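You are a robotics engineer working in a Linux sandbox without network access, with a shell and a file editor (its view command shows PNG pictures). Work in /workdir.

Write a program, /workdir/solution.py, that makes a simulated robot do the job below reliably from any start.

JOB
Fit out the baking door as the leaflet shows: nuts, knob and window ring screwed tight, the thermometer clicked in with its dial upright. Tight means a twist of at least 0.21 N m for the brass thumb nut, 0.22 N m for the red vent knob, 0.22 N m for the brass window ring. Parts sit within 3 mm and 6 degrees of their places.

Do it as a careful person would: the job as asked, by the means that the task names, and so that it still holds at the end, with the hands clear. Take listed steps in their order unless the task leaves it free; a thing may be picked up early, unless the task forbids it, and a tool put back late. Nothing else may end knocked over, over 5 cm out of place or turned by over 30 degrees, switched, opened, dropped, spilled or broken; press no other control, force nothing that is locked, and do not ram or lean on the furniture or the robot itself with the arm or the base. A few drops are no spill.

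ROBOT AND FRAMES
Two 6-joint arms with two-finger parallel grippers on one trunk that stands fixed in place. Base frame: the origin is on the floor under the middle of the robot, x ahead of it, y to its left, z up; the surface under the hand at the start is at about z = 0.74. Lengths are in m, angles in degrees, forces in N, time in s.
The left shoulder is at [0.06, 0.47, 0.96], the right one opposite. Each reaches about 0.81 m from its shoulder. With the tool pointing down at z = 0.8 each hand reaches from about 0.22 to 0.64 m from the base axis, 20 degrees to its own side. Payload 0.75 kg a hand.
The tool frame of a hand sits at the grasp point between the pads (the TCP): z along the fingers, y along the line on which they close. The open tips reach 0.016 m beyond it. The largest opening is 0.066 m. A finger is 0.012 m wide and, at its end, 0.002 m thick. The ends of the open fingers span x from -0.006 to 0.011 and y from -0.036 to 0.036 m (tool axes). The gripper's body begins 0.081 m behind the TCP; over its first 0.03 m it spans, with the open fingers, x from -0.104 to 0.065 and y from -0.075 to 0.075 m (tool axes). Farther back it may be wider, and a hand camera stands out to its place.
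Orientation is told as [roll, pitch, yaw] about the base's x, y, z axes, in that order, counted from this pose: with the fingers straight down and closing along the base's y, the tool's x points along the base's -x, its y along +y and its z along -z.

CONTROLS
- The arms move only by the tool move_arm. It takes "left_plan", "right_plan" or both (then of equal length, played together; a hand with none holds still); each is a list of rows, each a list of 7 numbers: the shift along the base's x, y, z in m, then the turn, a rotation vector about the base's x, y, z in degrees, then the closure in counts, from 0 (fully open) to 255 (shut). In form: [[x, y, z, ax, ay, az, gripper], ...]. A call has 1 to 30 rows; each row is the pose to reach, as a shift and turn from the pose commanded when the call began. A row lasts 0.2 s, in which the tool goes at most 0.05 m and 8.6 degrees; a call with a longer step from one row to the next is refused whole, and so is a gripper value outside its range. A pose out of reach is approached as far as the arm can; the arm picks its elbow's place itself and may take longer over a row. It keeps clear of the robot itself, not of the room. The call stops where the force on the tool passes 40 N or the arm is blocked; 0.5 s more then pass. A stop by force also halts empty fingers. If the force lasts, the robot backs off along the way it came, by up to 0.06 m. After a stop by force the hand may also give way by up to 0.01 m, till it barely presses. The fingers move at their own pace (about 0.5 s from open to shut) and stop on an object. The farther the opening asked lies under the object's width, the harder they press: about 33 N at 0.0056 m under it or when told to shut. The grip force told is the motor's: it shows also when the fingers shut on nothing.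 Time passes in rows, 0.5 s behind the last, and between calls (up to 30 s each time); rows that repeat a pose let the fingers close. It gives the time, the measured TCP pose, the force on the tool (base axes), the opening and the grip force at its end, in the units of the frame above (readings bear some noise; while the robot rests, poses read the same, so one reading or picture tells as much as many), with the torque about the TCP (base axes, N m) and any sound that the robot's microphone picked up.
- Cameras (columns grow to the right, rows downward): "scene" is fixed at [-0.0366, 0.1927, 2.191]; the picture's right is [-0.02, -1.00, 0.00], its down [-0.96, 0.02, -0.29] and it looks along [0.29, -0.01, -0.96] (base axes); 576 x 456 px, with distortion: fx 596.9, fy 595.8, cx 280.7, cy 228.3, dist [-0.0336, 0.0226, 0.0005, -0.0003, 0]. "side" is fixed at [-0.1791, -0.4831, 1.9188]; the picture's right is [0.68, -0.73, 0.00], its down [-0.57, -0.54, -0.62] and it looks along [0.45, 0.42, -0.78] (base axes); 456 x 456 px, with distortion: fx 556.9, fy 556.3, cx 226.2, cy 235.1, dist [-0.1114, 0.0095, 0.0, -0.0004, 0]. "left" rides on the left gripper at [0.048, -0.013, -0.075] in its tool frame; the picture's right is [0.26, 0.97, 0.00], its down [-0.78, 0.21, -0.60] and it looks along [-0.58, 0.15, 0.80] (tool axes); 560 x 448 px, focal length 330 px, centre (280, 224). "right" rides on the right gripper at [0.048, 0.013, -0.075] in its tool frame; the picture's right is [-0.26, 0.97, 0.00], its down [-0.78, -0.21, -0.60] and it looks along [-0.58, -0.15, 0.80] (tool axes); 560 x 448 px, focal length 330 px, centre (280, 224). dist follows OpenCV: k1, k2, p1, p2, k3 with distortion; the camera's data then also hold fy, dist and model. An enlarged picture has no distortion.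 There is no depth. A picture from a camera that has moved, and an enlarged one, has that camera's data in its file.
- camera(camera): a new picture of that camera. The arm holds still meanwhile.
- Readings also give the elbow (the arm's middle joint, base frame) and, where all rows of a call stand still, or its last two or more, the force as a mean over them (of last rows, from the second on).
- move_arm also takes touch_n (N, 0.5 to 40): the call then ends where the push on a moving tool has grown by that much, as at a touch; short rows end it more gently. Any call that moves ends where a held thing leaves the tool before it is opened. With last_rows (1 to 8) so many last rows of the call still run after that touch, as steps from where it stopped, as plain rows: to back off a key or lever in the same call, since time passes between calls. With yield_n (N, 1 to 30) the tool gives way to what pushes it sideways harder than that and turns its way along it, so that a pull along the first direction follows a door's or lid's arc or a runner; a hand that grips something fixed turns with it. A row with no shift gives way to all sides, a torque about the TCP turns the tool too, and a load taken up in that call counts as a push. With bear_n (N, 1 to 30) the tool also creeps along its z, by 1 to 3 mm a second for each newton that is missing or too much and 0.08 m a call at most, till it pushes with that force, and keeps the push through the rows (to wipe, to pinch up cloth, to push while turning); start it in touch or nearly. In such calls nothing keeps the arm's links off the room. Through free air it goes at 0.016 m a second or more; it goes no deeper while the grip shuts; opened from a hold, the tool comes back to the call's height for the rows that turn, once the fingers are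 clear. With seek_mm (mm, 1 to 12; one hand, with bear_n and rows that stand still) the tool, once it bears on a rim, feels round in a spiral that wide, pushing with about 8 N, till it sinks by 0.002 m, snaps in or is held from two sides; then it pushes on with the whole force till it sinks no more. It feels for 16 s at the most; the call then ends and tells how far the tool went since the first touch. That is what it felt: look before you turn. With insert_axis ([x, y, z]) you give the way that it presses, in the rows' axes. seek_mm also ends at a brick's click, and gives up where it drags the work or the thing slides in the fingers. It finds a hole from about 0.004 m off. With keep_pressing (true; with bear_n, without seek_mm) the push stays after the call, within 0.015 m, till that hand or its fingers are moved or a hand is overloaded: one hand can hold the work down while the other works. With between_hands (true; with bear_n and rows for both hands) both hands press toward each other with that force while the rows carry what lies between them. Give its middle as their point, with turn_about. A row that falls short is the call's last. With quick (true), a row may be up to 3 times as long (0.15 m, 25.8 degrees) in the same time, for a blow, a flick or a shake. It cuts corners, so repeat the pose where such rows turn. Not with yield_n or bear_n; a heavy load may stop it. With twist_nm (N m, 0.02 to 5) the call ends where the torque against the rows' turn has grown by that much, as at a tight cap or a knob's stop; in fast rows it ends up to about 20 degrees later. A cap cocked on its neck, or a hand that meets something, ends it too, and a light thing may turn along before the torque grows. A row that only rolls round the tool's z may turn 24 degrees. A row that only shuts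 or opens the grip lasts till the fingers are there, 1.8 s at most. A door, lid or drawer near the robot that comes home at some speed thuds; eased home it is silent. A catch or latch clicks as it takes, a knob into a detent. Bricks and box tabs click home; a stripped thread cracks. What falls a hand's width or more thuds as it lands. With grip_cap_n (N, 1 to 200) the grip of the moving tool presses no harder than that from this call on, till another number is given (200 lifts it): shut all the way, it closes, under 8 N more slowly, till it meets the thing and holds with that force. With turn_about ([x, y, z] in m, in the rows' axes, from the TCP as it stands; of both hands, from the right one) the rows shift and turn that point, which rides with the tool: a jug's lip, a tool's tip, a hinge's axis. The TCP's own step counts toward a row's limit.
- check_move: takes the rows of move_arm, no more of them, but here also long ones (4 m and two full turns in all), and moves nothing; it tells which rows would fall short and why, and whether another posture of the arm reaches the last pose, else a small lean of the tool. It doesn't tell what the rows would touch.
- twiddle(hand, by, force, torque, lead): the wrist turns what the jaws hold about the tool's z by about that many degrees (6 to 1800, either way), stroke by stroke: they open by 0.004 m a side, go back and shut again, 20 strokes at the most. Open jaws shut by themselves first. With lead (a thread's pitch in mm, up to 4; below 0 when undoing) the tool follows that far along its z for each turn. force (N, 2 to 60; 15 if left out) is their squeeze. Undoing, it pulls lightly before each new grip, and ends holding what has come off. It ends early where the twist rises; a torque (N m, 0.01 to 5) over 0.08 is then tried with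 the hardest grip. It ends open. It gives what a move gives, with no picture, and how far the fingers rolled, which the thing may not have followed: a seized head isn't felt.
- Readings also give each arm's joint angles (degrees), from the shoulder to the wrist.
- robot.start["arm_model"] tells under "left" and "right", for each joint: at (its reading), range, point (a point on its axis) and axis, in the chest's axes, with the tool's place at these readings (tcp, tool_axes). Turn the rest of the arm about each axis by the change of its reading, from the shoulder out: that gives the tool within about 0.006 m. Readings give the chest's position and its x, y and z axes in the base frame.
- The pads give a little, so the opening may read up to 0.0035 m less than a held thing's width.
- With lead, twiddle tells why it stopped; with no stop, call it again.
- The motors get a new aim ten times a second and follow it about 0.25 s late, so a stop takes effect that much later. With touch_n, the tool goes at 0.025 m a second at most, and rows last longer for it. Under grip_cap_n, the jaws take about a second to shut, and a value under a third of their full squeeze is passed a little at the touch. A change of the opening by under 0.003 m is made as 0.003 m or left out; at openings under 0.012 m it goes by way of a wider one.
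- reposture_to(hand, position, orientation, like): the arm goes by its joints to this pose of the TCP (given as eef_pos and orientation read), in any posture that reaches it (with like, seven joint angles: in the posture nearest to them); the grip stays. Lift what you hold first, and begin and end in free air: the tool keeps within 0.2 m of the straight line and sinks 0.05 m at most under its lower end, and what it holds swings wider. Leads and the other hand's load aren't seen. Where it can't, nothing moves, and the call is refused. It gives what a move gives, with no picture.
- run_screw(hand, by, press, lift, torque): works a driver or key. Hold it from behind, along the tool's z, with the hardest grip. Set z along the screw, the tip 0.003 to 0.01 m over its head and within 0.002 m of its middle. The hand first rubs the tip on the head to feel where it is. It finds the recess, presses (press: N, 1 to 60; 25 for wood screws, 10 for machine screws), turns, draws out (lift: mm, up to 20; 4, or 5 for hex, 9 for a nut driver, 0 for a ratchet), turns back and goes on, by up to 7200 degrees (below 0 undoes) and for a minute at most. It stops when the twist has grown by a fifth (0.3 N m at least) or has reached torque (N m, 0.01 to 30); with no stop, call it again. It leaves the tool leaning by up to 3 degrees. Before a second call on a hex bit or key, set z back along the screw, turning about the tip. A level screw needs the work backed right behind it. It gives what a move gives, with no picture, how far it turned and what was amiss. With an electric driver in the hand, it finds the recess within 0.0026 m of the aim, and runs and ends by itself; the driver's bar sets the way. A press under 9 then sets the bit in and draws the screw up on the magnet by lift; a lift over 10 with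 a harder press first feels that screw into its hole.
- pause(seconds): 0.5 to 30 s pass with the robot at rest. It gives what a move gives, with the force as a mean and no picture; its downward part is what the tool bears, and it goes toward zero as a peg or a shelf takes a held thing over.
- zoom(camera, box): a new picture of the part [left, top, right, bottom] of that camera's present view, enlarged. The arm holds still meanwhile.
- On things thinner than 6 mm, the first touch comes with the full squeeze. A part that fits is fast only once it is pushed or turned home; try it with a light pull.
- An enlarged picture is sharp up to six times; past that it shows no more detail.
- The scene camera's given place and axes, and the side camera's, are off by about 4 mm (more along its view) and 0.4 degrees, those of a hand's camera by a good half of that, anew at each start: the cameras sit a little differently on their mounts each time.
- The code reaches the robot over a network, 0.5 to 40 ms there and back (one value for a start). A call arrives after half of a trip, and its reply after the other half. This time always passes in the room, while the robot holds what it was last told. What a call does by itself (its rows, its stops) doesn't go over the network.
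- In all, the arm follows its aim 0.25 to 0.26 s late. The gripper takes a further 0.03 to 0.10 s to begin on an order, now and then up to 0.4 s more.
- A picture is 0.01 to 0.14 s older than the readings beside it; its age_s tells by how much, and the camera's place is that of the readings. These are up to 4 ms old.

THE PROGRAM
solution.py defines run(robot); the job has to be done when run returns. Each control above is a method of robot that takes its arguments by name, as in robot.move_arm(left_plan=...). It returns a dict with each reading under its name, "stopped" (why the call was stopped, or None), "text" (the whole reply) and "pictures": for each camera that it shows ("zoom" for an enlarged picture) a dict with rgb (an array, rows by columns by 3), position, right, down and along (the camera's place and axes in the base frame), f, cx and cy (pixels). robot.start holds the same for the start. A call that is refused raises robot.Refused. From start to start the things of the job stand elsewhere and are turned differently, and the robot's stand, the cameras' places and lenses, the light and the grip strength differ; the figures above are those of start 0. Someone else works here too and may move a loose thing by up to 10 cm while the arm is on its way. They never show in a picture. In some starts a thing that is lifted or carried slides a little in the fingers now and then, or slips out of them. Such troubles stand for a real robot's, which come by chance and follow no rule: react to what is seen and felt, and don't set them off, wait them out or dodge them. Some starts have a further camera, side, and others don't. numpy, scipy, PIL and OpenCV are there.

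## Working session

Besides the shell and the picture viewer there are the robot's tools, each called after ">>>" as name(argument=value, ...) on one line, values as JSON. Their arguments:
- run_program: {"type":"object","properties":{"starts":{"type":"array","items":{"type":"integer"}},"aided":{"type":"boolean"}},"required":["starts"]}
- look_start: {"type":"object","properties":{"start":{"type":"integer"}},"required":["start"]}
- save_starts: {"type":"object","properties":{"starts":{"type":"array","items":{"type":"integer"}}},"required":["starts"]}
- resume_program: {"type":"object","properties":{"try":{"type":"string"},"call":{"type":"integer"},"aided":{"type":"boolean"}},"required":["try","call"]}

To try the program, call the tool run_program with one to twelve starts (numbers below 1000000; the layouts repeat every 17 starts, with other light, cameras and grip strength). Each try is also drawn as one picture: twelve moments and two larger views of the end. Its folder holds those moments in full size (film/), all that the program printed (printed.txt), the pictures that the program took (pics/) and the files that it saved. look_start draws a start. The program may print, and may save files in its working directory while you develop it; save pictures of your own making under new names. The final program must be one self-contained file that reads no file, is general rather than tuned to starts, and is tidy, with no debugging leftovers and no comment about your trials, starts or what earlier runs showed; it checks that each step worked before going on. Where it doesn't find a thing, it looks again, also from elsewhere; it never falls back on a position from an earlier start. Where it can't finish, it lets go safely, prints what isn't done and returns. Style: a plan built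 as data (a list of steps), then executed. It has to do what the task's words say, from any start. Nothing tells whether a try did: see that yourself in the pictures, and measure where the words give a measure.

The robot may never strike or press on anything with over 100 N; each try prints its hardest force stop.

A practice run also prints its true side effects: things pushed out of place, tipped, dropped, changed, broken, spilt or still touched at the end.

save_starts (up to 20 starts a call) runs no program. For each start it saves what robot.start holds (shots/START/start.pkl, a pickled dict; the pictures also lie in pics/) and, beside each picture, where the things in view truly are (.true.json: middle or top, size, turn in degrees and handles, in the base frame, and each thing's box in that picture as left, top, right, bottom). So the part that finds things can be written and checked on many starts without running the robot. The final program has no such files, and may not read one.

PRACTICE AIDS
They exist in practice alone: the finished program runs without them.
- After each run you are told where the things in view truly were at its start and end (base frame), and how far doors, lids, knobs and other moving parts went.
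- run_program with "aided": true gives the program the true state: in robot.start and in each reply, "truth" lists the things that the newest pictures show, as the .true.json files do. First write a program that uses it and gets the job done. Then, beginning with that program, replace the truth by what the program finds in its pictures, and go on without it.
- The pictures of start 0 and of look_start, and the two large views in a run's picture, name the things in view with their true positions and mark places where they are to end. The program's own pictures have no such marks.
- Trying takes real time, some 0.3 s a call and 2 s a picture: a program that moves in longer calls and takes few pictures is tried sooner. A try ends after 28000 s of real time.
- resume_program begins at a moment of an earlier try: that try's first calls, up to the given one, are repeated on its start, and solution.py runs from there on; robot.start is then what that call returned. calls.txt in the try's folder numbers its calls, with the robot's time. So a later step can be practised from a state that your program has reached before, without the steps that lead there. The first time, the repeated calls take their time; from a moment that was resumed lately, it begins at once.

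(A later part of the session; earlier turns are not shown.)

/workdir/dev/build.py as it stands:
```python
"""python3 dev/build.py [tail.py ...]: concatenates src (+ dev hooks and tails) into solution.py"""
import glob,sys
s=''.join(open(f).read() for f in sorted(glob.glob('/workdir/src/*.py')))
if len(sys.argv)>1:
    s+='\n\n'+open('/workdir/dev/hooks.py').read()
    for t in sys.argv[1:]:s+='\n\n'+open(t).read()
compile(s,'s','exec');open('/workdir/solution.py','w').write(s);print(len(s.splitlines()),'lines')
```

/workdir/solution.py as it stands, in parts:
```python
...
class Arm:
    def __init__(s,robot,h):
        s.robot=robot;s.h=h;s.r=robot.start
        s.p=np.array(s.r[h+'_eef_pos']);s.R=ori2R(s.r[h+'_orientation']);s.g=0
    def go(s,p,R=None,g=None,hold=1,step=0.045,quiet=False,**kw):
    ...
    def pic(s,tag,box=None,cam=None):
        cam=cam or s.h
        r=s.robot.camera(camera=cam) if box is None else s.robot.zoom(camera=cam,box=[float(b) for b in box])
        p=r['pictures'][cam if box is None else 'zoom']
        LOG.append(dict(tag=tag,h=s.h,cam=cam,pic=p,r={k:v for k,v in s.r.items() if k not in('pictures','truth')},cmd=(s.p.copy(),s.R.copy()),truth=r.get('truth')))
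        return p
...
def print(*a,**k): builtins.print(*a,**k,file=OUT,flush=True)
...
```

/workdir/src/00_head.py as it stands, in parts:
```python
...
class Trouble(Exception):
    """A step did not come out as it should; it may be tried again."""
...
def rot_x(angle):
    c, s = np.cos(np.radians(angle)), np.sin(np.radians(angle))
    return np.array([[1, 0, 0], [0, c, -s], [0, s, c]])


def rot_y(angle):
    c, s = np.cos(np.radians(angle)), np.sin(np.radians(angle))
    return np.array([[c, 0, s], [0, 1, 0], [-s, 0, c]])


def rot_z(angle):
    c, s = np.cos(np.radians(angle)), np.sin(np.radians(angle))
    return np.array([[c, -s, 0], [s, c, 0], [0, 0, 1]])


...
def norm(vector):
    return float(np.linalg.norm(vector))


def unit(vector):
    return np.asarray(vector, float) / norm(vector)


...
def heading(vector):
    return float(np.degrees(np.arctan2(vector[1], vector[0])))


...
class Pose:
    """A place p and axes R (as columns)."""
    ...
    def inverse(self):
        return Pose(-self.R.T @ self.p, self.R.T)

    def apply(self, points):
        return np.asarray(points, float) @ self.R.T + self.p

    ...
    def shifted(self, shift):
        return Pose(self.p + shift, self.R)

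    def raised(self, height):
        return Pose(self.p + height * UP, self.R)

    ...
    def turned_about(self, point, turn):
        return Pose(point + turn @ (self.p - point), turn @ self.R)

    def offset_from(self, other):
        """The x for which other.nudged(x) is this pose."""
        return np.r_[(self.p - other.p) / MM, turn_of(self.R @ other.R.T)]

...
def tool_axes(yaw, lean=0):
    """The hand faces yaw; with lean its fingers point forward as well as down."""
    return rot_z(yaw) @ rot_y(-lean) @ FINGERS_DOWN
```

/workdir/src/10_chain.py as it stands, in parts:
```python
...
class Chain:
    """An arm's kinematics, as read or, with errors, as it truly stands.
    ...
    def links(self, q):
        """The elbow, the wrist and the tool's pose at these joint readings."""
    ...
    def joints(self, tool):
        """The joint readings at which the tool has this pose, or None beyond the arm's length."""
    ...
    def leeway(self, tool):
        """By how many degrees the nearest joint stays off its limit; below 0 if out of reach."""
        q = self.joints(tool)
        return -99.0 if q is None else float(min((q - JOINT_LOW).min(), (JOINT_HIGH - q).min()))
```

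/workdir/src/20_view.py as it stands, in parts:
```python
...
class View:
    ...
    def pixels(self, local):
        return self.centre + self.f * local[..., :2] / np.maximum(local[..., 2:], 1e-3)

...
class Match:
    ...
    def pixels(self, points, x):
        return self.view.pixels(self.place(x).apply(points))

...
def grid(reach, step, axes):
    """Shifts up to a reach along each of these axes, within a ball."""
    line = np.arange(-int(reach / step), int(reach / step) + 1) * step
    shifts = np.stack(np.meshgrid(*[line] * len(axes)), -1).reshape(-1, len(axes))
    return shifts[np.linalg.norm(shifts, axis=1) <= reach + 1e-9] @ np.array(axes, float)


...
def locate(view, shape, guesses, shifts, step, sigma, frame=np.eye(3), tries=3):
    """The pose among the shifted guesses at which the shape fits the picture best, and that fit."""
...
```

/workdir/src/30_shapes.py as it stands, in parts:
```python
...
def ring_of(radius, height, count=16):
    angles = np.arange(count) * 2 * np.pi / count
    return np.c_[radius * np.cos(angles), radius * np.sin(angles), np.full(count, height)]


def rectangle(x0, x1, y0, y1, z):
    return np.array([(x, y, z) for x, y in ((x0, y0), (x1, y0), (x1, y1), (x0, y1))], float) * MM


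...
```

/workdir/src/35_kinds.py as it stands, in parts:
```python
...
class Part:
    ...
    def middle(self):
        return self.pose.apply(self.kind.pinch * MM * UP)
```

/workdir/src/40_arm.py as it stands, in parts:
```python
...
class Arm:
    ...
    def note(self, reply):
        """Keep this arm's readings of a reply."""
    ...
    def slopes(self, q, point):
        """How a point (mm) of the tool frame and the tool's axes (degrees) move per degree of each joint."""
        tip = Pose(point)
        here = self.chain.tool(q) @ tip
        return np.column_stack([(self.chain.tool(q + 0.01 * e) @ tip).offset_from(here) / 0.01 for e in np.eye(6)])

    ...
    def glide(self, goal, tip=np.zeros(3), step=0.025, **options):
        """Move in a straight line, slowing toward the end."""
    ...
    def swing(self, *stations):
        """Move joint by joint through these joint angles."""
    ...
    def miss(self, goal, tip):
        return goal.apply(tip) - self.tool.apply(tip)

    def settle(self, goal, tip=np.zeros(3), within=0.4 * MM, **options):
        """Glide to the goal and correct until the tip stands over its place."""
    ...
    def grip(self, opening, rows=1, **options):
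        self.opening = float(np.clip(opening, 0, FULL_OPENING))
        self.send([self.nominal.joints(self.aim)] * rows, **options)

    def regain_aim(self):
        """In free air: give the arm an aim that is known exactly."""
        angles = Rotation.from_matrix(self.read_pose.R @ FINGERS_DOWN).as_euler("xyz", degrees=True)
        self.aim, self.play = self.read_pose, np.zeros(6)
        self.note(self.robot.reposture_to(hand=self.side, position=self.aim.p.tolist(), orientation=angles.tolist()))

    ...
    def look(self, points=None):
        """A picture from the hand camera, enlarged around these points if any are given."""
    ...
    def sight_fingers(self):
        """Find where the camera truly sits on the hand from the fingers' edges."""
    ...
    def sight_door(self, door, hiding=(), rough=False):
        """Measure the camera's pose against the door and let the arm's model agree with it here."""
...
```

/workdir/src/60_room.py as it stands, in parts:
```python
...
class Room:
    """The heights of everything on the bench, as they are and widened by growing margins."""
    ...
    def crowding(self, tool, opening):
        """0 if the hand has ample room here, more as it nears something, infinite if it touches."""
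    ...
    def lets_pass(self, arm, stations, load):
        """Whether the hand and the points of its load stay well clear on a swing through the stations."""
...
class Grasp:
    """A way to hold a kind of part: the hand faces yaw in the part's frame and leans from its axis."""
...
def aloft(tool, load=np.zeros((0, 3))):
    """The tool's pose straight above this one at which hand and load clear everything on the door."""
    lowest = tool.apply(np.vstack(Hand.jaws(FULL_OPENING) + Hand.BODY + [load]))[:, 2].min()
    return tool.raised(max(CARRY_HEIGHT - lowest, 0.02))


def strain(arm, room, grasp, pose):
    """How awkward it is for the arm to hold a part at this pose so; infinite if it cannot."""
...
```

```bash
cd /workdir && cat > src/70_hands.py <<'EOF'


# ---------------------------------------------------------------------------------- handling

NO_LOAD = np.zeros((0, 3))
LEVEL = ([1, 0, 0], [0, 1, 0])


def travel(arm, room, tool, load=NO_LOAD):
    """Rise clear of everything and swing to above the given pose."""
    if arm.tool.p[2] < aloft(arm.tool, load).p[2] - 0.025:
        arm.glide(aloft(arm.tool, load))
    goal = arm.chain.joints(aloft(tool, load))
    if goal is None:
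        raise Trouble(f"the {arm.side} arm cannot reach that far")
    drawn_in = [drawn_back(arm, q) for q in (arm.q, goal)]
    for stations in ([goal], drawn_in[:1] + [goal], drawn_in[1:] + [goal], drawn_in + [goal]):
        if room.lets_pass(arm, stations, load):
            break
    arm.swing(*stations)
    if arm.stopped:
        raise Trouble(f"the {arm.side} arm was stopped on its way")


def drawn_back(arm, q):
    """Joint angles with the hand turned as it is, but higher up and at a middling reach."""
    _, wrist, tool = arm.chain.links(q)
    drawn = arm.shoulder + rot_z(q[0]) @ [0.38, 0, max(wrist[2] - arm.shoulder[2] + 0.06, 0.2)]
    back = arm.chain.joints(tool.shifted(drawn - wrist))
    return q if back is None else back


def parking(arm):
    """Out to the side, where the arm hides nothing on the bench."""
    return Pose(arm.shoulder + rot_z(78 * arm.outward) @ [0.36, 0, 0.05], tool_axes(78 * arm.outward))


def calibrate(arm, room, door):
    """Look at the door with the hand turned in different ways until the arm's errors are known."""
    seen, fingers = 0, False
    for x, y, yaw, lean, roll, distance in ((-60, 60, 0, 15, 0, 0.33), (0, 0, 0, 12, 0, 0.29), (-20, 30, 65, 0, 15, 0.27),
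                                            (-20, 30, -70, 5, -15, 0.27), (-70, 90, 150, -5, 0, 0.28),
                                            (-40, 40, -140, -5, 0, 0.28), (40, 0, -15, 25, 0, 0.27),
                                            (-60, 80, 30, 10, -10, 0.3), (-60, 80, -30, 10, 10, 0.3)):
        target = door.apply([x * MM, y * MM * arm.outward, DOOR.TOP])
        axes = tool_axes(heading(target - arm.shoulder) + yaw, lean) @ rot_x(roll)
        eye = target - distance * axes @ arm.mount.R @ unit([0, -0.27, 1])
        tool = Pose(eye - axes @ arm.mount.p, axes)
        tool = tool.shifted(unit((arm.shoulder - tool.p) * [1, 1, 0])
                            * max(norm(tool.p - Chain.HAND * axes[:, 2] - arm.shoulder) - 0.56, 0))
        if arm.chain.leeway(tool) < 0 or room.crowding(tool.raised(-0.03), FULL_OPENING):
            continue
        travel(arm, room, tool.raised(-0.02))
        fingers = fingers or arm.sight_fingers()
        seen += arm.sight_door(door, rough=True)
        if seen >= 6 and fingers:
            break
    if seen < 4 or not fingers:
        raise Trouble(f"the {arm.side} camera could not make out the door")


def sight_part(arm, part, reach=16 * MM):
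    """Fit a part that rests near where it is thought to be."""
    corners = np.vstack(part.hulls)
    view = arm.look(np.vstack([corners + shift for shift in grid(reach, reach, LEVEL)]))
    turns = np.arange(-6, 7, 3) if part.kind.period or part.pose.tilt > 20 else [0]
    guesses = [part.pose.turned_about(part.middle, rot_z(turn)) for turn in turns]
    pose, match = locate(view, part.kind.shape, guesses, grid(reach, MM, LEVEL), MM, [5, 5, 1.5, 0.3, 0.3, 4])
    return pose if match.share > 0.45 and match.count > 25 else None


def sight_held(arm, part, hold):
    """Fit the held part in the hand's picture; gives its pose in the tool frame."""
    tool, shape = arm.tool, part.kind.shape
    corners = hold.apply(np.vstack(shape.hulls))
    view = arm.look(tool.apply(np.vstack([corners + shift for shift in grid(4 * MM, 4 * MM, np.eye(3))])))
    tool = arm.tool
    pinch = hold.apply(part.kind.pinch * MM * UP)
    guesses = [tool @ hold.turned_about(pinch, rot_y(turn)) for turn in (-8, -4, 0, 4, 8)]
    shifts = grid(6 * MM, 0.6 * MM, tool.R.T[[0, 2]])
    pose, match = locate(view, shape, guesses, shifts, 0.8 * MM, [3, 0.7, 3, 1, 4, 2], tool.R)
    if match.share < 0.45 or match.count < 25:
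        raise Trouble(f"the {part.kind.name} is not in the hand as it should be")
    return tool.inverse() @ pose


def take(arm, room, part, grasp):
    """Pick the part up; gives its pose in the tool frame."""
    arm.opening = FULL_OPENING
    travel(arm, room, grasp.tool(part.pose))
    arm.glide(grasp.tool(part.pose).raised(0.06))
    pose = sight_part(arm, part)
    if pose is None:
        raise Trouble(f"the {part.kind.name} is not where it was")
    part.pose = pose
    tool = grasp.tool(pose)
    arm.opening = grasp.opening
    arm.settle(tool.raised(np.vstack(part.hulls)[:, 2].max() - part.middle[2] + 10 * MM), within=0.8 * MM)
    arm.settle(tool, within=0.6 * MM, step=0.01)
    arm.grip(0, rows=3)
    if abs(arm.width / MM - part.kind.width + 1.5) > 3.5:
        arm.grip(grasp.opening, rows=2)
        raise Trouble(f"the fingers did not close on the {part.kind.name}")
    return arm.tool.inverse() @ pose


def pressing(arm, point, newtons):
    """The joints' leads with which this point of the tool frame presses straight down."""
    return -newtons * arm.slopes(arm.q, point)[2] * MM * np.degrees(1) / arm.STIFFNESS


def lower(arm, home, tip, entry, force=4):
    """Feed a held part down its guide, by short steps at first; gives how far above home it stopped."""
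    stalls = 0
    while stalls < 3:
        height = -arm.miss(home, tip)[2]
        step = 3 * MM if height > entry - 6 * MM or stalls else float(np.clip(height - 2 * MM, 3 * MM, 12 * MM))
        arm.glide(home.raised(height - step), tip, step=6 * MM, free=False,
                  push=pressing(arm, tip, force * stalls / 2) if stalls else None)
        gained = height + arm.miss(home, tip)[2]
        stalls = stalls + 1 if gained < 0.3 * step else 0
        if height - gained < -1 * MM or stalls and height - gained < 1.2 * MM:
            break
    return -arm.miss(home, tip)[2]


def bring(arm, room, door, hiding, part, hold, seat, entry):
    """Carry the part to just over its guide, aimed by sight; gives its pose in the tool frame."""
    load = hold.apply(np.vstack(part.kind.shape.hulls))
    over = (seat @ hold.inverse()).raised(entry)
    travel(arm, room, over, load)
    arm.glide(over.raised(min(0.025, arm.tool.p[2] - over.p[2] - 0.005)))
    hold = sight_held(arm, part, hold)
    part.pose = arm.tool @ hold
    arm.sight_door(door, hiding + part.hulls)
    arm.settle((seat @ hold.inverse()).raised(entry + 3 * MM), hold.p, within=0.3 * MM, step=0.008)
    return hold


def let_go(arm, grasp):
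    arm.grip(grasp.opening, rows=2)
    arm.glide(arm.tool.raised(0.05), step=0.015)
    arm.opening = FULL_OPENING
EOF
cat > dev/hooks.py <<'EOF'
import pickle as _pk, time as _time, traceback as _tb
np.set_printoptions(precision=2, suppress=True, linewidth=220)
_OUT = open('dev.txt', 'w'); _REC = []; _T = [0.0]; _N = [0]
def log(*a):
    print('[%d %.0f]' % (_N[0], _T[0]), *a, file=_OUT, flush=True)
class Spy:
    def __init__(s, robot): s._r = robot; s.start = robot.start; s.Refused = robot.Refused
    def __getattr__(s, name):
        f = getattr(s._r, name)
        def g(**k):
            r = f(**k); _N[0] += 1
            if r.get('time') is not None: _T[0] = r['time']
            if name not in ('camera', 'zoom'):
                head = r['text'].split('time:')[0].strip(); tail = r['text'].split('chest axes')[-1].split('\n', 1)[1:]
                if head or r.get('stopped') or tail: log('  TEXT', name, r.get('stopped'), '|', head, '|', tail)
            if r.get('truth'): s.truth = r['truth']
            return r
        return g
def _wrap(owner, name, after):
    f = owner[name] if isinstance(owner, dict) else getattr(owner, name)
    def g(*a, **k):
        r = f(*a, **k); after(r, *a, **k); return r
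    if isinstance(owner, dict): owner[name] = g
    else: setattr(owner, name, g)
def _keep(tag, view, **more):
    _REC.append(dict(tag=tag, n=_N[0], png=cv2.imencode('.png', view.rgb)[1].tobytes(), f=view.f, c=view.centre, p=view.pose.p, R=view.pose.R, free=np.packbits(view.free), **more))
def _after_locate(r, view, shape, guesses, *a, **k):
    pose, m = r; name = [k.name for k in KINDS if k.shape is shape]
    log('locate', name, 'share %.2f n %d sc %.2f' % (m.share, m.count, m.scatter), 'd', pose.offset_from(guesses[len(guesses) // 2]), 'p', pose.p * 1e3, 'tilt %.1f' % pose.tilt)
    g = guesses[len(guesses) // 2]
    _keep('locate', view, kind=name, pp=pose.p, pR=pose.R, gp=g.p, gR=g.R, px=m.pixels(m.rows[:, :3], m.x) if m.count else None, good=m.good if m.count else None)
_wrap(globals(), 'locate', _after_locate)
_sd = Arm.sight_door
def _sight_door(self, *a, **k):
    t = self.tool; n = len(self.sightings); r = _sd(self, *a, **k); log('door', self.side, r, self.tool.offset_from(t)); return r
Arm.sight_door = _sight_door
def _after_glide(r, self, goal, tip=np.zeros(3), **k):
    log('  glide', self.side[0], 'z %.1f' % (goal.apply(tip)[2] * 1e3), 'miss', self.miss(goal, tip) * 1e3, goal.offset_from(self.tool)[3:], 'play', self.play, 'F', self.force, 'w %.1f' % (self.width * 1e3), 'push' if k.get('push') is not None else '')
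_wrap(Arm, 'glide', _after_glide)
_wrap(Arm, 'grip', lambda r, self, *a, **k: log('  grip', a, k, 'w %.1f' % (self.width * 1e3), self.squeeze))
_wrap(Arm, 'swing', lambda r, self, *st: log('  swing', len(st), 'q', self.q.round(0), 'miss', self.chain.tool(st[-1]).offset_from(self.tool), 'fr', self.friction))
def dump():
    _pk.dump(_REC, open('rec.pkl', 'wb'))
NAMES = {'long ceramic spacer': SPACER, 'wooden handle bar': BAR, 'steel vent disc': DISC, 'short brass collar': COLLAR, 'round sight glass': GLASS,
         'stepped ceramic bush': BUSH, 'brass thumb nut': NUT, 'red vent knob': KNOB, 'brass window ring': RING, 'oven thermometer': THERMOMETER}
EOF
cat > dev/e1.py <<'EOF'
def door_hulls(door):
    return [door.apply(DOOR.rim)] + [door.apply(ring_of(r, top) + [x, y, 0]) for x, y, r, top in DOOR.posts]
def run(robot):
    try: run1(Spy(robot))
    except Exception: log(_tb.format_exc()); print(_tb.format_exc()[-600:])
    dump()
def run1(robot):
    T = robot.start['truth']; seen = []; parts = []
    for t in T:
        if (t['name'], t['centre']) in seen: continue
        seen.append((t['name'], t['centre']))
        if t['name'] == 'baking door': door = Pose([*t['centre'][:2], TABLE])
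        elif t['name'] in NAMES and t['tilt'] < 5: parts.append(Part(NAMES[t['name']], Pose([*t['centre'][:2], TABLE], rot_z(t['yaw']))))
    L, R = Arm(robot, 'left'), Arm(robot, 'right')
    def room(but=None): return Room(door_hulls(door) + [h for p in parts if p is not but for h in p.hulls] + [rectangle(-200, 200, -800, 800, 830)])
    left = door.p[1] > 0.1; A = L if left else R
    for a in (R, L): travel(a, room(), parking(a))
    log('play', A.play, 'aim-q', A.nominal.joints(A.aim) - A.q); A.regain_aim(); log('after regain aim-q', A.nominal.joints(A.aim) - A.q, A.force)
    robot.camera(camera='scene')
    calibrate(A, room(), door); log('errors', A.errors)
    def at(p, z=0): return Pose(door.apply(p) + z * MM * UP)
    if left: steps = [(SPACER, at(DOOR.STUDS[0]), 71), (SPACER, at(DOOR.STUDS[1]), 71), (BAR, Pose(door.apply(DOOR.STUDS.mean(0)) + 36 * MM * UP, rot_z(90)), 35), (NUT, at(DOOR.STUDS[0], 58), 13)]
    else: steps = [(GLASS, at(DOOR.WINDOW), 4), (DISC, at(DOOR.VENT), 47), (COLLAR, at(DOOR.VENT, 18), 29), (KNOB, at(DOOR.VENT, 34), 13)]
    for kind, seat, entry in steps:
        best = (np.inf,)
        for part in [p for p in parts if p.kind is kind and not p.fitted]:
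            rm = room(part)
            for lean in (0, 8, 16, 24):
                for yaw in (range(0, 360, 15) if kind is not BAR else (0, 180)):
                    g = Grasp(kind, yaw, lean); c = strain(A, rm, g, part.pose)
                    if c >= best[0]: continue
                    for turn in np.arange(0, 360, kind.period or 15):
                        s = Pose(seat.p, rot_z(turn) @ seat.R); c2 = c + strain(A, rm, g, s)
                        if c2 < best[0]: best = (c2, part, g, s)
        if best[0] == np.inf: log('no way', kind.name); continue
        c, part, g, seat = best; rm = room(part); log('=====', kind.name, c, g.yaw, g.lean, seat.yaw)
        hold = take(A, rm, part, g)
        hold = bring(A, rm, door, [h for p in parts if p.fitted for h in p.hulls], part, hold, seat, entry * MM)
        h = lower(A, seat @ hold.inverse(), hold.p, entry * MM); log('stopped at', h * 1e3)
        part.pose = A.tool @ hold; part.fitted = True
        try: sight_held(A, part, hold)
        except Trouble: pass
        if kind in (NUT, KNOB):
            for by, tq in ((90, None), (180, None), (360, None), (720, None), (1080, 0.3)):
                r = robot.twiddle(hand=A.side, by=by, lead=1.25, **({'torque': tq} if tq else {})); A.note(r)
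                log('twiddle', by, A.q, (A.tool @ hold).p * 1e3, A.torque, A.width); sight_part(A, part, 3 * MM)
            A.aim = A.read_pose; A.play *= 0
        let_go(A, g)
        sight_part(A, part, 4 * MM)
    travel(A, room(), parking(A)); robot.camera(camera='scene')
EOF
python3 dev/build.py dev/e1.py
cat > dev/fake.py <<'EOF'
"""kinematic stand-in: checks that a dev program runs up to its first picture"""
import sys,pickle,os,numpy as np
from scipy.spatial.transform import Rotation as Rot
os.chdir('/tmp');ns={};exec(compile(open('/workdir/solution.py').read(),'solution.py','exec'),ns)
n=int(sys.argv[1]);import json
class R:
    class Refused(Exception):pass
    def __init__(s):
        s.start=pickle.load(open(f'/workdir/shots/{n}/start.pkl','rb'));s.start['truth']=json.load(open(f'/workdir/shots/{n}/pics/000_scene.true.json'))['things'];s.r=dict(s.start)
    def move_arm(s,**k):
        for h in('left','right'):
            P=k.get(h+'_plan')
            if P:
                P=np.array(P);assert len(P)<=30;Q=np.vstack([np.zeros(7),P]);assert np.linalg.norm(np.diff(Q[:,:3],axis=0),axis=1).max()<=.05
                r=Rot.from_rotvec(Q[:,3:6],degrees=True);assert np.degrees((r[1:]*r[:-1].inv()).magnitude()).max()<=8.6
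                s.r[h+'_eef_pos']=np.array(s.r[h+'_eef_pos'])+P[-1,:3];s.r[h+'_orientation']=(r[-1]*Rot.from_euler('xyz',s.r[h+'_orientation'],degrees=True)).as_euler('xyz',degrees=True);print(h,len(P),end=';')
        return s.r
    def reposture_to(s,**k):return s.r
    def camera(s,camera):return s.r
    def zoom(s,camera,box):return {'pictures':{'zoom':s.r['pictures'][camera]}}
ns['run'](R())
EOF
python3 dev/fake.py 1; cat /tmp/dev.txt | cut -c1-200 | tail -30
```

```text
1190 lines
right 30;right 3;left 30;left 5;left 19;left 13;left 13;left 23;left 27;left 13;left 23;left 18;left 22;left 11;left 4;Traceback (most recent call last):
  File "solution.py", line 1144, in run
    try: run1(Spy(robot))
         ~~~~^^^^^^^^^^^^
  File "solution.py", line 1177, in run1
    hold = take(A, rm, part, g)
  File "solution.py", line 1042, in take
    raise Trouble(f"the {part.kind.name} is not where it was")
Trouble: the spacer is not where it was

[4 0]   swing 1 q [78. -1. 96.  0. 84.  0.] miss [ 2.45  2.37 -2.17 -0.59 -0.14  0.09] fr [1. 1. 1. 1. 1. 1.]
[4 0] play [ 0.16 -0.92  0.7   0.28 -0.32  0.22] aim-q [ 0. -0.  0. -0.  0.  0.]
[5 0] after regain aim-q [0. 0. 0. 0. 0. 0.] [-0.2  0.   0.7]
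[7 0]   swing 1 q [-45. -34. 139.   2.  61.  -7.] miss [ 1.44 -1.72  1.84 -0.05  0.25  0.03] fr [1. 1. 1. 1. 1. 1.]
[9 0] door left True [-1.2  -2.73 -1.34 -0.71 -1.19 -1.87]
[10 0]   swing 1 q [-42.  -7. 119.   0.  56.  -4.] miss [-1.39 -1.32 -1.93  0.15  0.3   0.11] fr [1. 1. 1. 1. 1. 1.]
[11 0] door left True [  27.09 -151.92   34.69    4.08   11.1    37.89]
[12 0]   swing 1 q [-40.  -5. 119.  -9.  53. -65.] miss [ 0.89  1.24 -0.36  0.46 -0.41 -0.66] fr [1. 1. 1. 1. 1. 1.]
[13 0] door left True [  25.92 -136.81   41.61   15.21    2.08  -29.  ]
[14 0]   swing 1 q [-30.  -9. 127.  -3.  48.  78.] miss [-0.02  0.01  0.37 -0.13  0.02  0.42] fr [1. 1. 1. 1. 1. 1.]
[15 0] door left True [   0.11 -208.89   53.71   -5.95   17.06  105.4 ]
[17 0]   swing 1 q [ -35.    1.  107.   -3.   68. -151.] miss [ 0.11 -0.08 -1.06  0.11  0.1  -0.44] fr [1. 1. 1. 1. 1. 1.]
[18 0] door left True [ -11.69 -161.97   24.84    5.8    -3.92 -116.65]
[20 0]   swing 1 q [-35.   8.  98.   3.  70. 141.] miss [-1.07 -1.47 -0.84 -0.41  0.4   0.6 ] fr [1. 1. 1. 1. 1. 1.]
[21 0] door left True [ -52.08 -155.15   25.06   -9.49   -0.35  177.53]
[21 0] errors [-0.5  -0.14  0.21  0.54 -1.35  1.33 -1.61  1.64 -1.47 -0.   -0.01 -0.08 -0.08  0.    0.    0.   -1.14 -0.38  1.11  0.01 -0.02  0.04]
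[21 0] ===== spacer 0.32105088852511476 0 0 -45.000000000000014
[23 0]   swing 1 q [-10. -16. 144.  -1.  54.  -4.] miss [ 0.44  1.5   1.31  0.37 -0.45 -0.34] fr [1. 1. 1. 1. 1. 1.]
[24 0]   glide l z 837.0 miss [ 2.1 -1.7  4.5] [-0.59 -1.15 -0.01] play [ 0.16  0.7   0.55  0.28 -0.32 -0.22] F [-0.2  0.   0.7] w 65.9 
[25 0] locate ['spacer'] share 0.00 n 0 sc 9.00 d [  0. -16.   0.   0.   0.   0.] p [261. 417. 740.] tilt 0.0
[25 0] Traceback (most recent call last):
  File "solution.py", line 1144, in run
    try: run1(Spy(robot))
         ~~~~^^^^^^^^^^^^
  File "solution.py", line 1177, in run1
    hold = take(A, rm, part, g)
  File "solution.py", line 1042, in take
    raise Trouble(f"the {part.kind.name} is not where it was")
Trouble: the spacer is not where it was
```

>>> run_program(starts=[1,7], aided=true)

```text
start 1: the program ran to its end; ended at 374 s after 169 calls; force stops 0; side effects: none; picture: runs/006_start1/film.png
truly, at the start (base frame, m): long ceramic spacer middle [0.606, 0.132, 0.758], turned 67.0 degrees; long ceramic spacer middle [0.261, 0.433, 0.758], turned -8.0 degrees; wooden handle bar middle [0.293, 0.626, 0.751], turned 88.0 degrees; steel vent disc middle [0.333, -0.091, 0.749], turned 98.0 degrees; short brass collar middle [0.238, -0.078, 0.748], turned -43.0 degrees; round sight glass middle [0.602, -0.035, 0.746], turned -69.0 degrees; stepped ceramic bush middle [0.503, -0.067, 0.754], turned 64.0 degrees; brass thumb nut middle [0.344, 0.45, 0.748], turned -171.0 degrees; brass thumb nut middle [0.395, 0.522, 0.748], turned 132.0 degrees; red vent knob middle [0.337, -0.295, 0.75], turned -106.0 degrees; brass window ring middle [0.426, -0.19, 0.752], turned 7.0 degrees; oven thermometer middle [0.41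, 0.666, 0.767], turned 82.0 degrees; baking door middle [0.395, 0.19, 0.791], turned -90.0 degrees
truly, at the end (base frame, m): long ceramic spacer middle [0.38, 0.115, 0.79], turned 29.0 degrees; long ceramic spacer middle [0.38, 0.265, 0.79], turned -47.0 degrees; wooden handle bar middle [0.38, 0.191, 0.819], turned -90.0 degrees; steel vent disc middle [0.333, -0.091, 0.749], turned 98.0 degrees; short brass collar middle [0.238, -0.078, 0.748], turned -43.0 degrees; round sight glass middle [0.602, -0.035, 0.746], turned -69.0 degrees; stepped ceramic bush middle [0.503, -0.067, 0.754], turned 64.0 degrees; brass thumb nut middle [0.38, 0.265, 0.842], turned -111.0 degrees; brass thumb nut middle [0.395, 0.522, 0.748], turned 132.0 degrees; red vent knob middle [0.337, -0.295, 0.75], turned -106.0 degrees; brass window ring middle [0.426, -0.19, 0.752], turned 7.0 degrees; oven thermometer middle [0.41, 0.666, 0.767], turned 82.0 degrees; red sealing ring middle [0.35, -0.88, 0.755], turned -90.0 degrees

start 7: the program ran to its end; ended at 362 s after 136 calls; force stops 0; side effects: none; picture: runs/006_start7/film.png
truly, at the start (base frame, m): long ceramic spacer middle [0.247, 0.277, 0.758], turned 31.0 degrees; long ceramic spacer middle [0.393, 0.249, 0.758], turned -92.0 degrees; wooden handle bar middle [0.602, 0.335, 0.751], turned 168.0 degrees; steel vent disc middle [0.6, -0.323, 0.749], turned -100.0 degrees; short brass collar middle [0.23, -0.478, 0.748], turned -135.0 degrees; round sight glass middle [0.471, -0.308, 0.746], turned -123.0 degrees; stepped ceramic bush middle [0.62, -0.142, 0.754], turned 80.0 degrees; brass thumb nut middle [0.297, 0.239, 0.748], turned -164.0 degrees; brass thumb nut middle [0.544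, 0.412, 0.748], turned -24.0 degrees; red vent knob middle [0.463, -0.469, 0.75], turned 68.0 degrees; brass window ring middle [0.375, -0.265, 0.752], turned 172.0 degrees; oven thermometer middle [0.382, 0.319, 0.767], turned 96.0 degrees; baking door middle [0.395, -0.01, 0.791], turned -90.0 degrees; leaflet middle [0.758, -0.033, 0.873], turned -90.0 degrees
truly, at the end (base frame, m): long ceramic spacer middle [0.247, 0.277, 0.758], turned 31.0 degrees; long ceramic spacer middle [0.393, 0.249, 0.758], turned -92.0 degrees; wooden handle bar middle [0.602, 0.335, 0.751], turned 168.0 degrees; steel vent disc middle [0.294, -0.01, 0.781], turned -95.0 degrees; short brass collar middle [0.23, -0.478, 0.748], turned -135.0 degrees; round sight glass middle [0.475, -0.075, 0.79], turned -104.0 degrees; stepped ceramic bush middle [0.62, -0.142, 0.754], turned 80.0 degrees; brass thumb nut middle [0.297, 0.239, 0.748], turned -164.0 degrees; brass thumb nut middle [0.544, 0.412, 0.748], turned -24.0 degrees; red vent knob middle [0.295, -0.01, 0.822], turned -53.0 degrees; brass window ring middle [0.375, -0.265, 0.752], turned 172.0 degrees; oven thermometer middle [0.382, 0.319, 0.767], turned 96.0 degrees; red sealing ring middle [0.35, -1.08, 0.755], turned -90.0 degrees
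```

```bash
cd /workdir && cut -c1-210 runs/006_start1/dev.txt | sed 's/  */ /g' | awk 'NR<75'
```

```text
[2 8] swing 1 q [-78. 0. 95. 1. 85. -0.] miss [-0.15 -2.23 0.2 -1. 0.4 0.1 ] fr [1. 1. 1. 1. 1. 1.]
[4 16] swing 1 q [79. 1. 95. -1. 85. 1.] miss [ 0.85 -0.07 -1.4 0.54 0.6 -0. ] fr [1. 1. 1. 1. 1. 1.]
[4 16] play [ 0.16 -0.93 0.7 0.28 -0.32 0.22] aim-q [-0.36 -1.15 1.23 0.96 -1.04 -0.36]
[5 17] after regain aim-q [-0.02 -0.19 0.12 -0. -0.12 -0.02] [-0.1 0.2 3.5]
[7 21] swing 1 q [-45. -34. 139. 2. 60. -7.] miss [ 1.87 -1.62 5.57 -0.6 -0.29 -0.14] fr [1. 1. 1. 1. 1. 1.]
[9 21] door left True [-1.34 -1.96 -0.39 -0.22 -1.43 -2.04]
[10 23] swing 1 q [-41. -6. 119. -0. 56. -4.] miss [-2.59 1.41 -0.52 0.03 -0.25 0.04] fr [1. 1. 1. 1. 1. 1.]
[11 23] door left True [ 1.01 1.08 -1.12 -0.05 0.07 -0.08]
[12 28] swing 1 q [-40. -5. 120. -8. 53. -64.] miss [ 2.88 -2.48 3.94 -0.38 -0.54 -0.34] fr [1. 1. 1. 1. 1. 1.]
[13 28] door left True [ 0.42 -0.11 -0.04 0.03 0.05 -0. ]
[14 33] swing 1 q [-30. -9. 127. -3. 48. 78.] miss [-0.79 -0.63 -1.55 -0.09 0.44 0.61] fr [1. 1. 1. 1. 1. 1.]
[15 33] door left True [ 0.3 0.21 -0.07 0.17 0.06 -0.03]
[17 41] swing 1 q [ -35. 2. 107. -4. 68. -150.] miss [-0.48 3.04 -1.17 0.6 -0.18 0.03] fr [1. 1. 1. 1. 1. 1.]
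[18 41] door left True [ 0.45 -0.68 -0.16 0.03 -0.19 -0.04]
[20 50] swing 1 q [-35. 9. 98. 3. 71. 141.] miss [-1.03 -1.15 0.42 -0.78 0.12 -0.05] fr [1. 1. 1. 1. 1. 1.]
[21 50] door left True [ 0.06 -0.22 -0.1 0.19 -0.1 -0.09]
[21 50] errors [-0.13 0.04 0.23 0.49 -1.3 1.72 -3.97 0.05 -0.3 -0.06 -0.04 0.12 0.12 0.01 0.01 0.03 -0.92 -0.22 1.1 0.13 -0.14 0.07]
[21 50] ===== spacer 0.3153248949621525 0 0 -45.000000000000014
[23 60] swing 1 q [-10. -17. 144. -1. 53. -4.] miss [ 1.98 1.03 -0.3 0.59 0.56 -0.47] fr [1. 1. 1. 1. 1. 1.]
[24 61] glide l z 837.0 miss [ 0.07 -0.18 -0.34] [-0.2 0.03 0.42] play [-0.16 0.69 0.56 0.28 -0.32 -0.22] F [0.9 0.2 4.4] w 65.9 
[25 61] locate ['spacer'] share 0.88 n 109 sc 0.40 d [-0.17 0.51 -1.52 0.05 -0.05 -0.19] p [260.83 433.51 738.48] tilt 0.1
[26 63] glide l z 797.5 miss [-1.47 -0.54 0.48] [ 0.32 -0.07 -0.83] play [ 0.16 0.79 0.5 -0.28 -0.32 -0.22] F [ 1.8 -1.5 4.7] w 39.0 
[27 64] glide l z 797.5 miss [ 1.62 -0.94 1.13] [-0.47 -0.89 0.38] play [-0.12 0.79 0.5 0.21 0.24 -0.22] F [-0.4 -0.2 1.4] w 39.0 
[28 64] glide l z 797.5 miss [-0.78 0.37 -0.44] [-0.13 0.28 0.38] play [ 0.12 -0.75 0.5 -0.27 -0.2 0.22] F [ 4. -0.5 -4.8] w 39.0 
[29 65] glide l z 797.5 miss [-0.67 0.5 -0.74] [ 0.25 0.23 -0.03] play [ 0.12 -0.66 0.48 -0.27 0.2 0.22] F [ 4. -1.5 -5.9] w 39.0 
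[30 66] glide l z 797.5 miss [ 0.62 -0.25 -0.84] [-0.03 0.26 -0.12] play [-0.11 -0.75 0.5 0.22 0.2 -0.16] F [ 5.9 -2.1 -4.3] w 39.0 
[31 68] glide l z 775.5 miss [0.4 0.08 1.26] [ 0.05 -0.25 -0.1 ] play [ 0.05 0.67 0.46 -0.16 -0.17 0.12] F [ 1.3 -0.6 4.2] w 39.0 
[32 69] grip (0,) {'rows': 3} w 22.7 33.4
[33 71] glide l z 900.7 miss [-2.33 0.16 -1.47] [ 0.03 0.41 -0.19] play [-0.11 -0.46 -0.64 -0.16 0.17 -0.12] F [ 0.5 0.7 -5.8] w 22.7 
[34 73] swing 1 q [-32. 12. 106. -0. 64. 11.] miss [ 0.04 -0.16 1.02 -0.17 -0.2 -0.14] fr [0.69 0.79 1. 0.57 0.54 0.54]
[35 74] glide l z 894.6 miss [ 3.66 -1.56 2.42] [-0.37 -0.56 0.17] play [-0.11 0.85 0.48 -0.16 -0.21 0.12] F [0.3 0.5 3.4] w 22.7 
[36 74] locate ['spacer'] share 0.81 n 71 sc 0.52 d [ 0.13 0.05 -0.95 0.34 0.23 -0.17] p [376.67 266.93 855.37] tilt 1.1
[37 74] door left True [-0.27 -0.27 -0.04 -0.03 0.02 -0.02]
[38 76] glide l z 844.0 miss [ 0.12 -0.5 1.04] [-0.34 -0.17 0.08] play [ 0.14 0.86 0.47 -0.16 -0.21 -0.12] F [0.9 0.8 3. ] w 22.7 
[39 77] glide l z 844.0 miss [-0.94 0.82 -0.25] [-0.14 -0.09 0.18] play [ 0.14 0.85 -0.43 -0.16 0.23 0.1 ] F [-6.9 2.4 -0.3] w 22.7 
[40 78] glide l z 844.0 miss [ 2.49 -1.42 2.37] [-0.33 -0.74 -0.13] play [ 0.14 0.82 0.32 -0.16 0.23 -0.1 ] F [ 2.4 -1.9 2.5] w 22.7 
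[41 78] glide l z 844.0 miss [ 0.33 -1.21 2.74] [-0.34 -0.17 0.08] play [-0.14 0.78 0.3 0.12 -0.28 -0.06] F [-2.6 1.8 2.4] w 22.7 
[42 79] glide l z 844.0 miss [-0.47 0.66 2.64] [ 0.07 -0.02 -0.02] play [-0.13 0.76 0.32 -0.09 -0.28 0.07] F [-2.3 1.4 1.7] w 22.7 
[43 80] glide l z 844.0 miss [ 1.21 -0.52 1.75] [-0.2 -0.31 -0.02] play [-0.1 -0.9 0.28 0.09 0.24 -0.04] F [ 2.3 -1.6 -5.1] w 22.7 
[44 81] glide l z 839.2 miss [-2.41 1.43 -3.26] [ 0.47 0.85 -0.01] play [ 0.16 -0.65 0.62 0.03 -0.19 0.16] F [ 6.9 -5. -0.5] w 22.7 
[45 82] glide l z 839.5 miss [ 0.71 -0.78 1.43] [0. 0.05 0.09] play [ 0.11 1.44 0.55 -0.12 0.55 -0. ] F [ 2.4 -2.5 5.2] w 22.7 push
[46 83] glide l z 835.1 miss [-0.41 0.54 -1.12] [0.35 0.42 0.09] play [-0.14 1.22 0.33 -0. 0.13 -0.25] F [ 1.3 -0.5 3. ] w 22.7 
[47 83] glide l z 833.2 miss [-0.16 0.61 -1. ] [0.28 0.34 0.09] play [-0.11 1.12 0.24 0.16 -0.09 -0.2 ] F [-2.6 1.7 2.2] w 22.7 
[48 84] glide l z 822.2 miss [-1.07 0.86 -2.62] [0.35 0.27 0.2 ] play [ 0.06 1.26 0.39 0.27 -0.24 -0.47] F [-2.2 -0.4 9.1] w 22.7 
[49 86] glide l z 812.8 miss [-0.77 0.93 -2.33] [0.43 0.34 0.12] play [-0.18 1.34 0.2 0.32 -0.03 -0.41] F [-0.6 1.6 4. ] w 22.7 
[50 87] glide l z 803.2 miss [-0.32 0.87 -1.73] [0.3 0.19 0.13] play [-0.15 1.22 0.25 0.29 -0.15 -0.36] F [-1.2 1.3 4.8] w 22.7 
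[51 88] glide l z 792.9 miss [-0.58 0.9 -1.63] [0.31 0.18 0.14] play [-0.17 1.19 0.29 0.31 -0.16 -0.41] F [-1.2 1.9 5.3] w 22.7 
[52 89] glide l z 782.5 miss [-0.43 1.04 -2.13] [0.32 0.18 0.15] play [-0.14 1.28 0.28 0.33 -0.23 -0.42] F [-1. 1.8 4.7] w 22.7 
[53 90] glide l z 772.7 miss [-0.22 1.13 -2.14] [0.26 0.24 0.16] play [-0.06 1.32 0.21 0.21 -0.18 -0.28] F [-1.2 0.9 5.1] w 22.7 
[54 91] glide l z 771.8 miss [-0.22 0.84 -0.51] [0.26 0.24 0.27] play [ 0.17 1.1 0.09 0.22 0.02 -0.42] F [-3. 0.9 4.3] w 22.7 
[55 92] glide l z 769.3 miss [-0.42 0.94 -1.3 ] [0.26 0.1 0.07] play [ 0.12 1.09 0.21 0.33 -0.36 -0.35] F [-5.4 1.9 4.5] w 22.7 
[56 92] glide l z 767.6 miss [-0.75 0.79 -2.21] [0.33 0.31 0.07] play [ 0.11 1.4 0.02 0.25 0.02 -0.31] F [-2.9 1.2 9.3] w 22.7 
[56 92] stopped at -0.1863755227667907
[57 92] locate ['spacer'] share 0.69 n 61 sc 0.64 d [-0.49 0.41 -0.29 1.04 1.49 0.15] p [380.47 264.44 769.6 ] tilt 1.5
[58 95] grip (0.039,) {'rows': 2} w 38.7 0.2
[59 96] glide l z 856.5 miss [-2.63 0.37 -2.26] [0.36 0.46 0.04] play [ 0.14 -0.91 -0.31 0.09 0.24 -0.1 ] F [-0.3 0.6 -4.8] w 38.7 
[60 96] locate ['spacer'] share 0.83 n 103 sc 0.43 d [-0.92 0.47 0.68 0.26 0.22 -0.46] p [379.83 264.68 770.49] tilt 0.1
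[60 96] ===== spacer 16.298105916987247 255 24 29.999999999999996
[61 100] swing 2 q [-31. 49. 50. -4. 59. 7.] miss [ 2.41 0.04 7.78 -0.26 -0.73 0.13] fr [0.86 0.83 0.5 0.32 0.75 0.45]
[62 101] glide l z 836.9 miss [-0.08 0.67 -0.86] [0.07 0.02 0. ] play [ 0.14 1.27 0.39 -0.09 -0.24 0.11] F [ 3.4 -1.1 3.3] w 65.8 
[63 101] locate ['spacer'] share 0.92 n 103 sc 0.56 d [-0.26 -0.86 -1.92 0.01 0.02 0.01] p [605.74 131.14 738.08] tilt 0.0
[64 102] glide l z 797.0 miss [0.13 0.38 0.48] [-0.18 -0.02 -0.03] play [-0.11 1.29 0.38 -0.09 -0.24 0.11] F [ 1.6 -1. 3.8] w 38.7 
[65 104] glide l z 775.0 miss [ 0.11 0.61 -0.15] [-0.2 0.12 0.15] play [ 0.11 1.29 0.38 -0.09 -0.24 0.11] F [ 3.3 -2. 3. ] w 38.7 
[66 104] glide l z 775.0 miss [ 0.68 -0.55 1.8 ] [ 0.13 -0.5 0.21] play [ 0.11 1.29 0.38 -0.09 0.18 0.11] F [-1.2 0.1 1.7] w 38.7 
[67 106] glide l z 775.0 miss [-0.9 0.32 -0.84] [-0.18 -0.02 -0.31] play [-0.08 1.29 -0.35 0.11 0.18 -0.15] F [-12.4 7.6 2.7] w 38.7 
[68 107] glide l z 775.0 miss [-0.32 0.68 -0.32] [-0.1 -0.2 0.26] play [ 0.08 1.21 0.35 -0.08 0.18 0.11] F [ 2.1 -1.3 3.2] w 38.7 
[69 107] glide l z 775.0 miss [ 0.88 -0.22 1.8 ] [-0.2 -0.5 0.1] play [ 0.06 1.17 0.35 0.08 0.18 -0.14] F [ 2.4 -1.6 1.1] w 38.7 
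[70 108] glide l z 775.0 miss [-0.23 -0.42 -0.9 ] [-0.2 -0.5 -0.1] play [ 0.02 1.24 -0.31 0.08 0.18 -0.14] F [-14. 8.1 2.4] w 38.7 
[71 110] grip (0,) {'rows': 3} w 22.2 32.8
[72 112] glide l z 902.8 miss [ 0. -1.2 1.9] [ 0.09 0.43 -0.3 ] play [ 0.02 -1.26 -0.32 0.08 0.18 -0.14] F [ 0.3 0.9 -4.7] w 22.2 
[73 114] swing 1 q [-42. 17. 100. -19. 45. 43.] miss [-3.3 3.48 -5.35 0.44 0.29 0.21] fr [0.51 0.83 0.46 0.28 0.55 0.65]
[74 115] glide l z 903.1 miss [ 0.01 -0.33 -0.7 ] [-0. 0.05 -0.05] play [-0.08 -0.94 0.3 0.06 -0.18 -0.11] F [ 8.7 -6.2 -1.2] w 22.2 
[75 115] locate ['spacer'] share 0.90 n 81 sc 0.53 d [ 0.67 -0.01 -0.2 0.51 0.67 0.41] p [380.89 115.42 865.83] tilt 0.9
[76 115] door left True [ 0.41 0.43 -0.39 0.16 -0.13 0.11]
```

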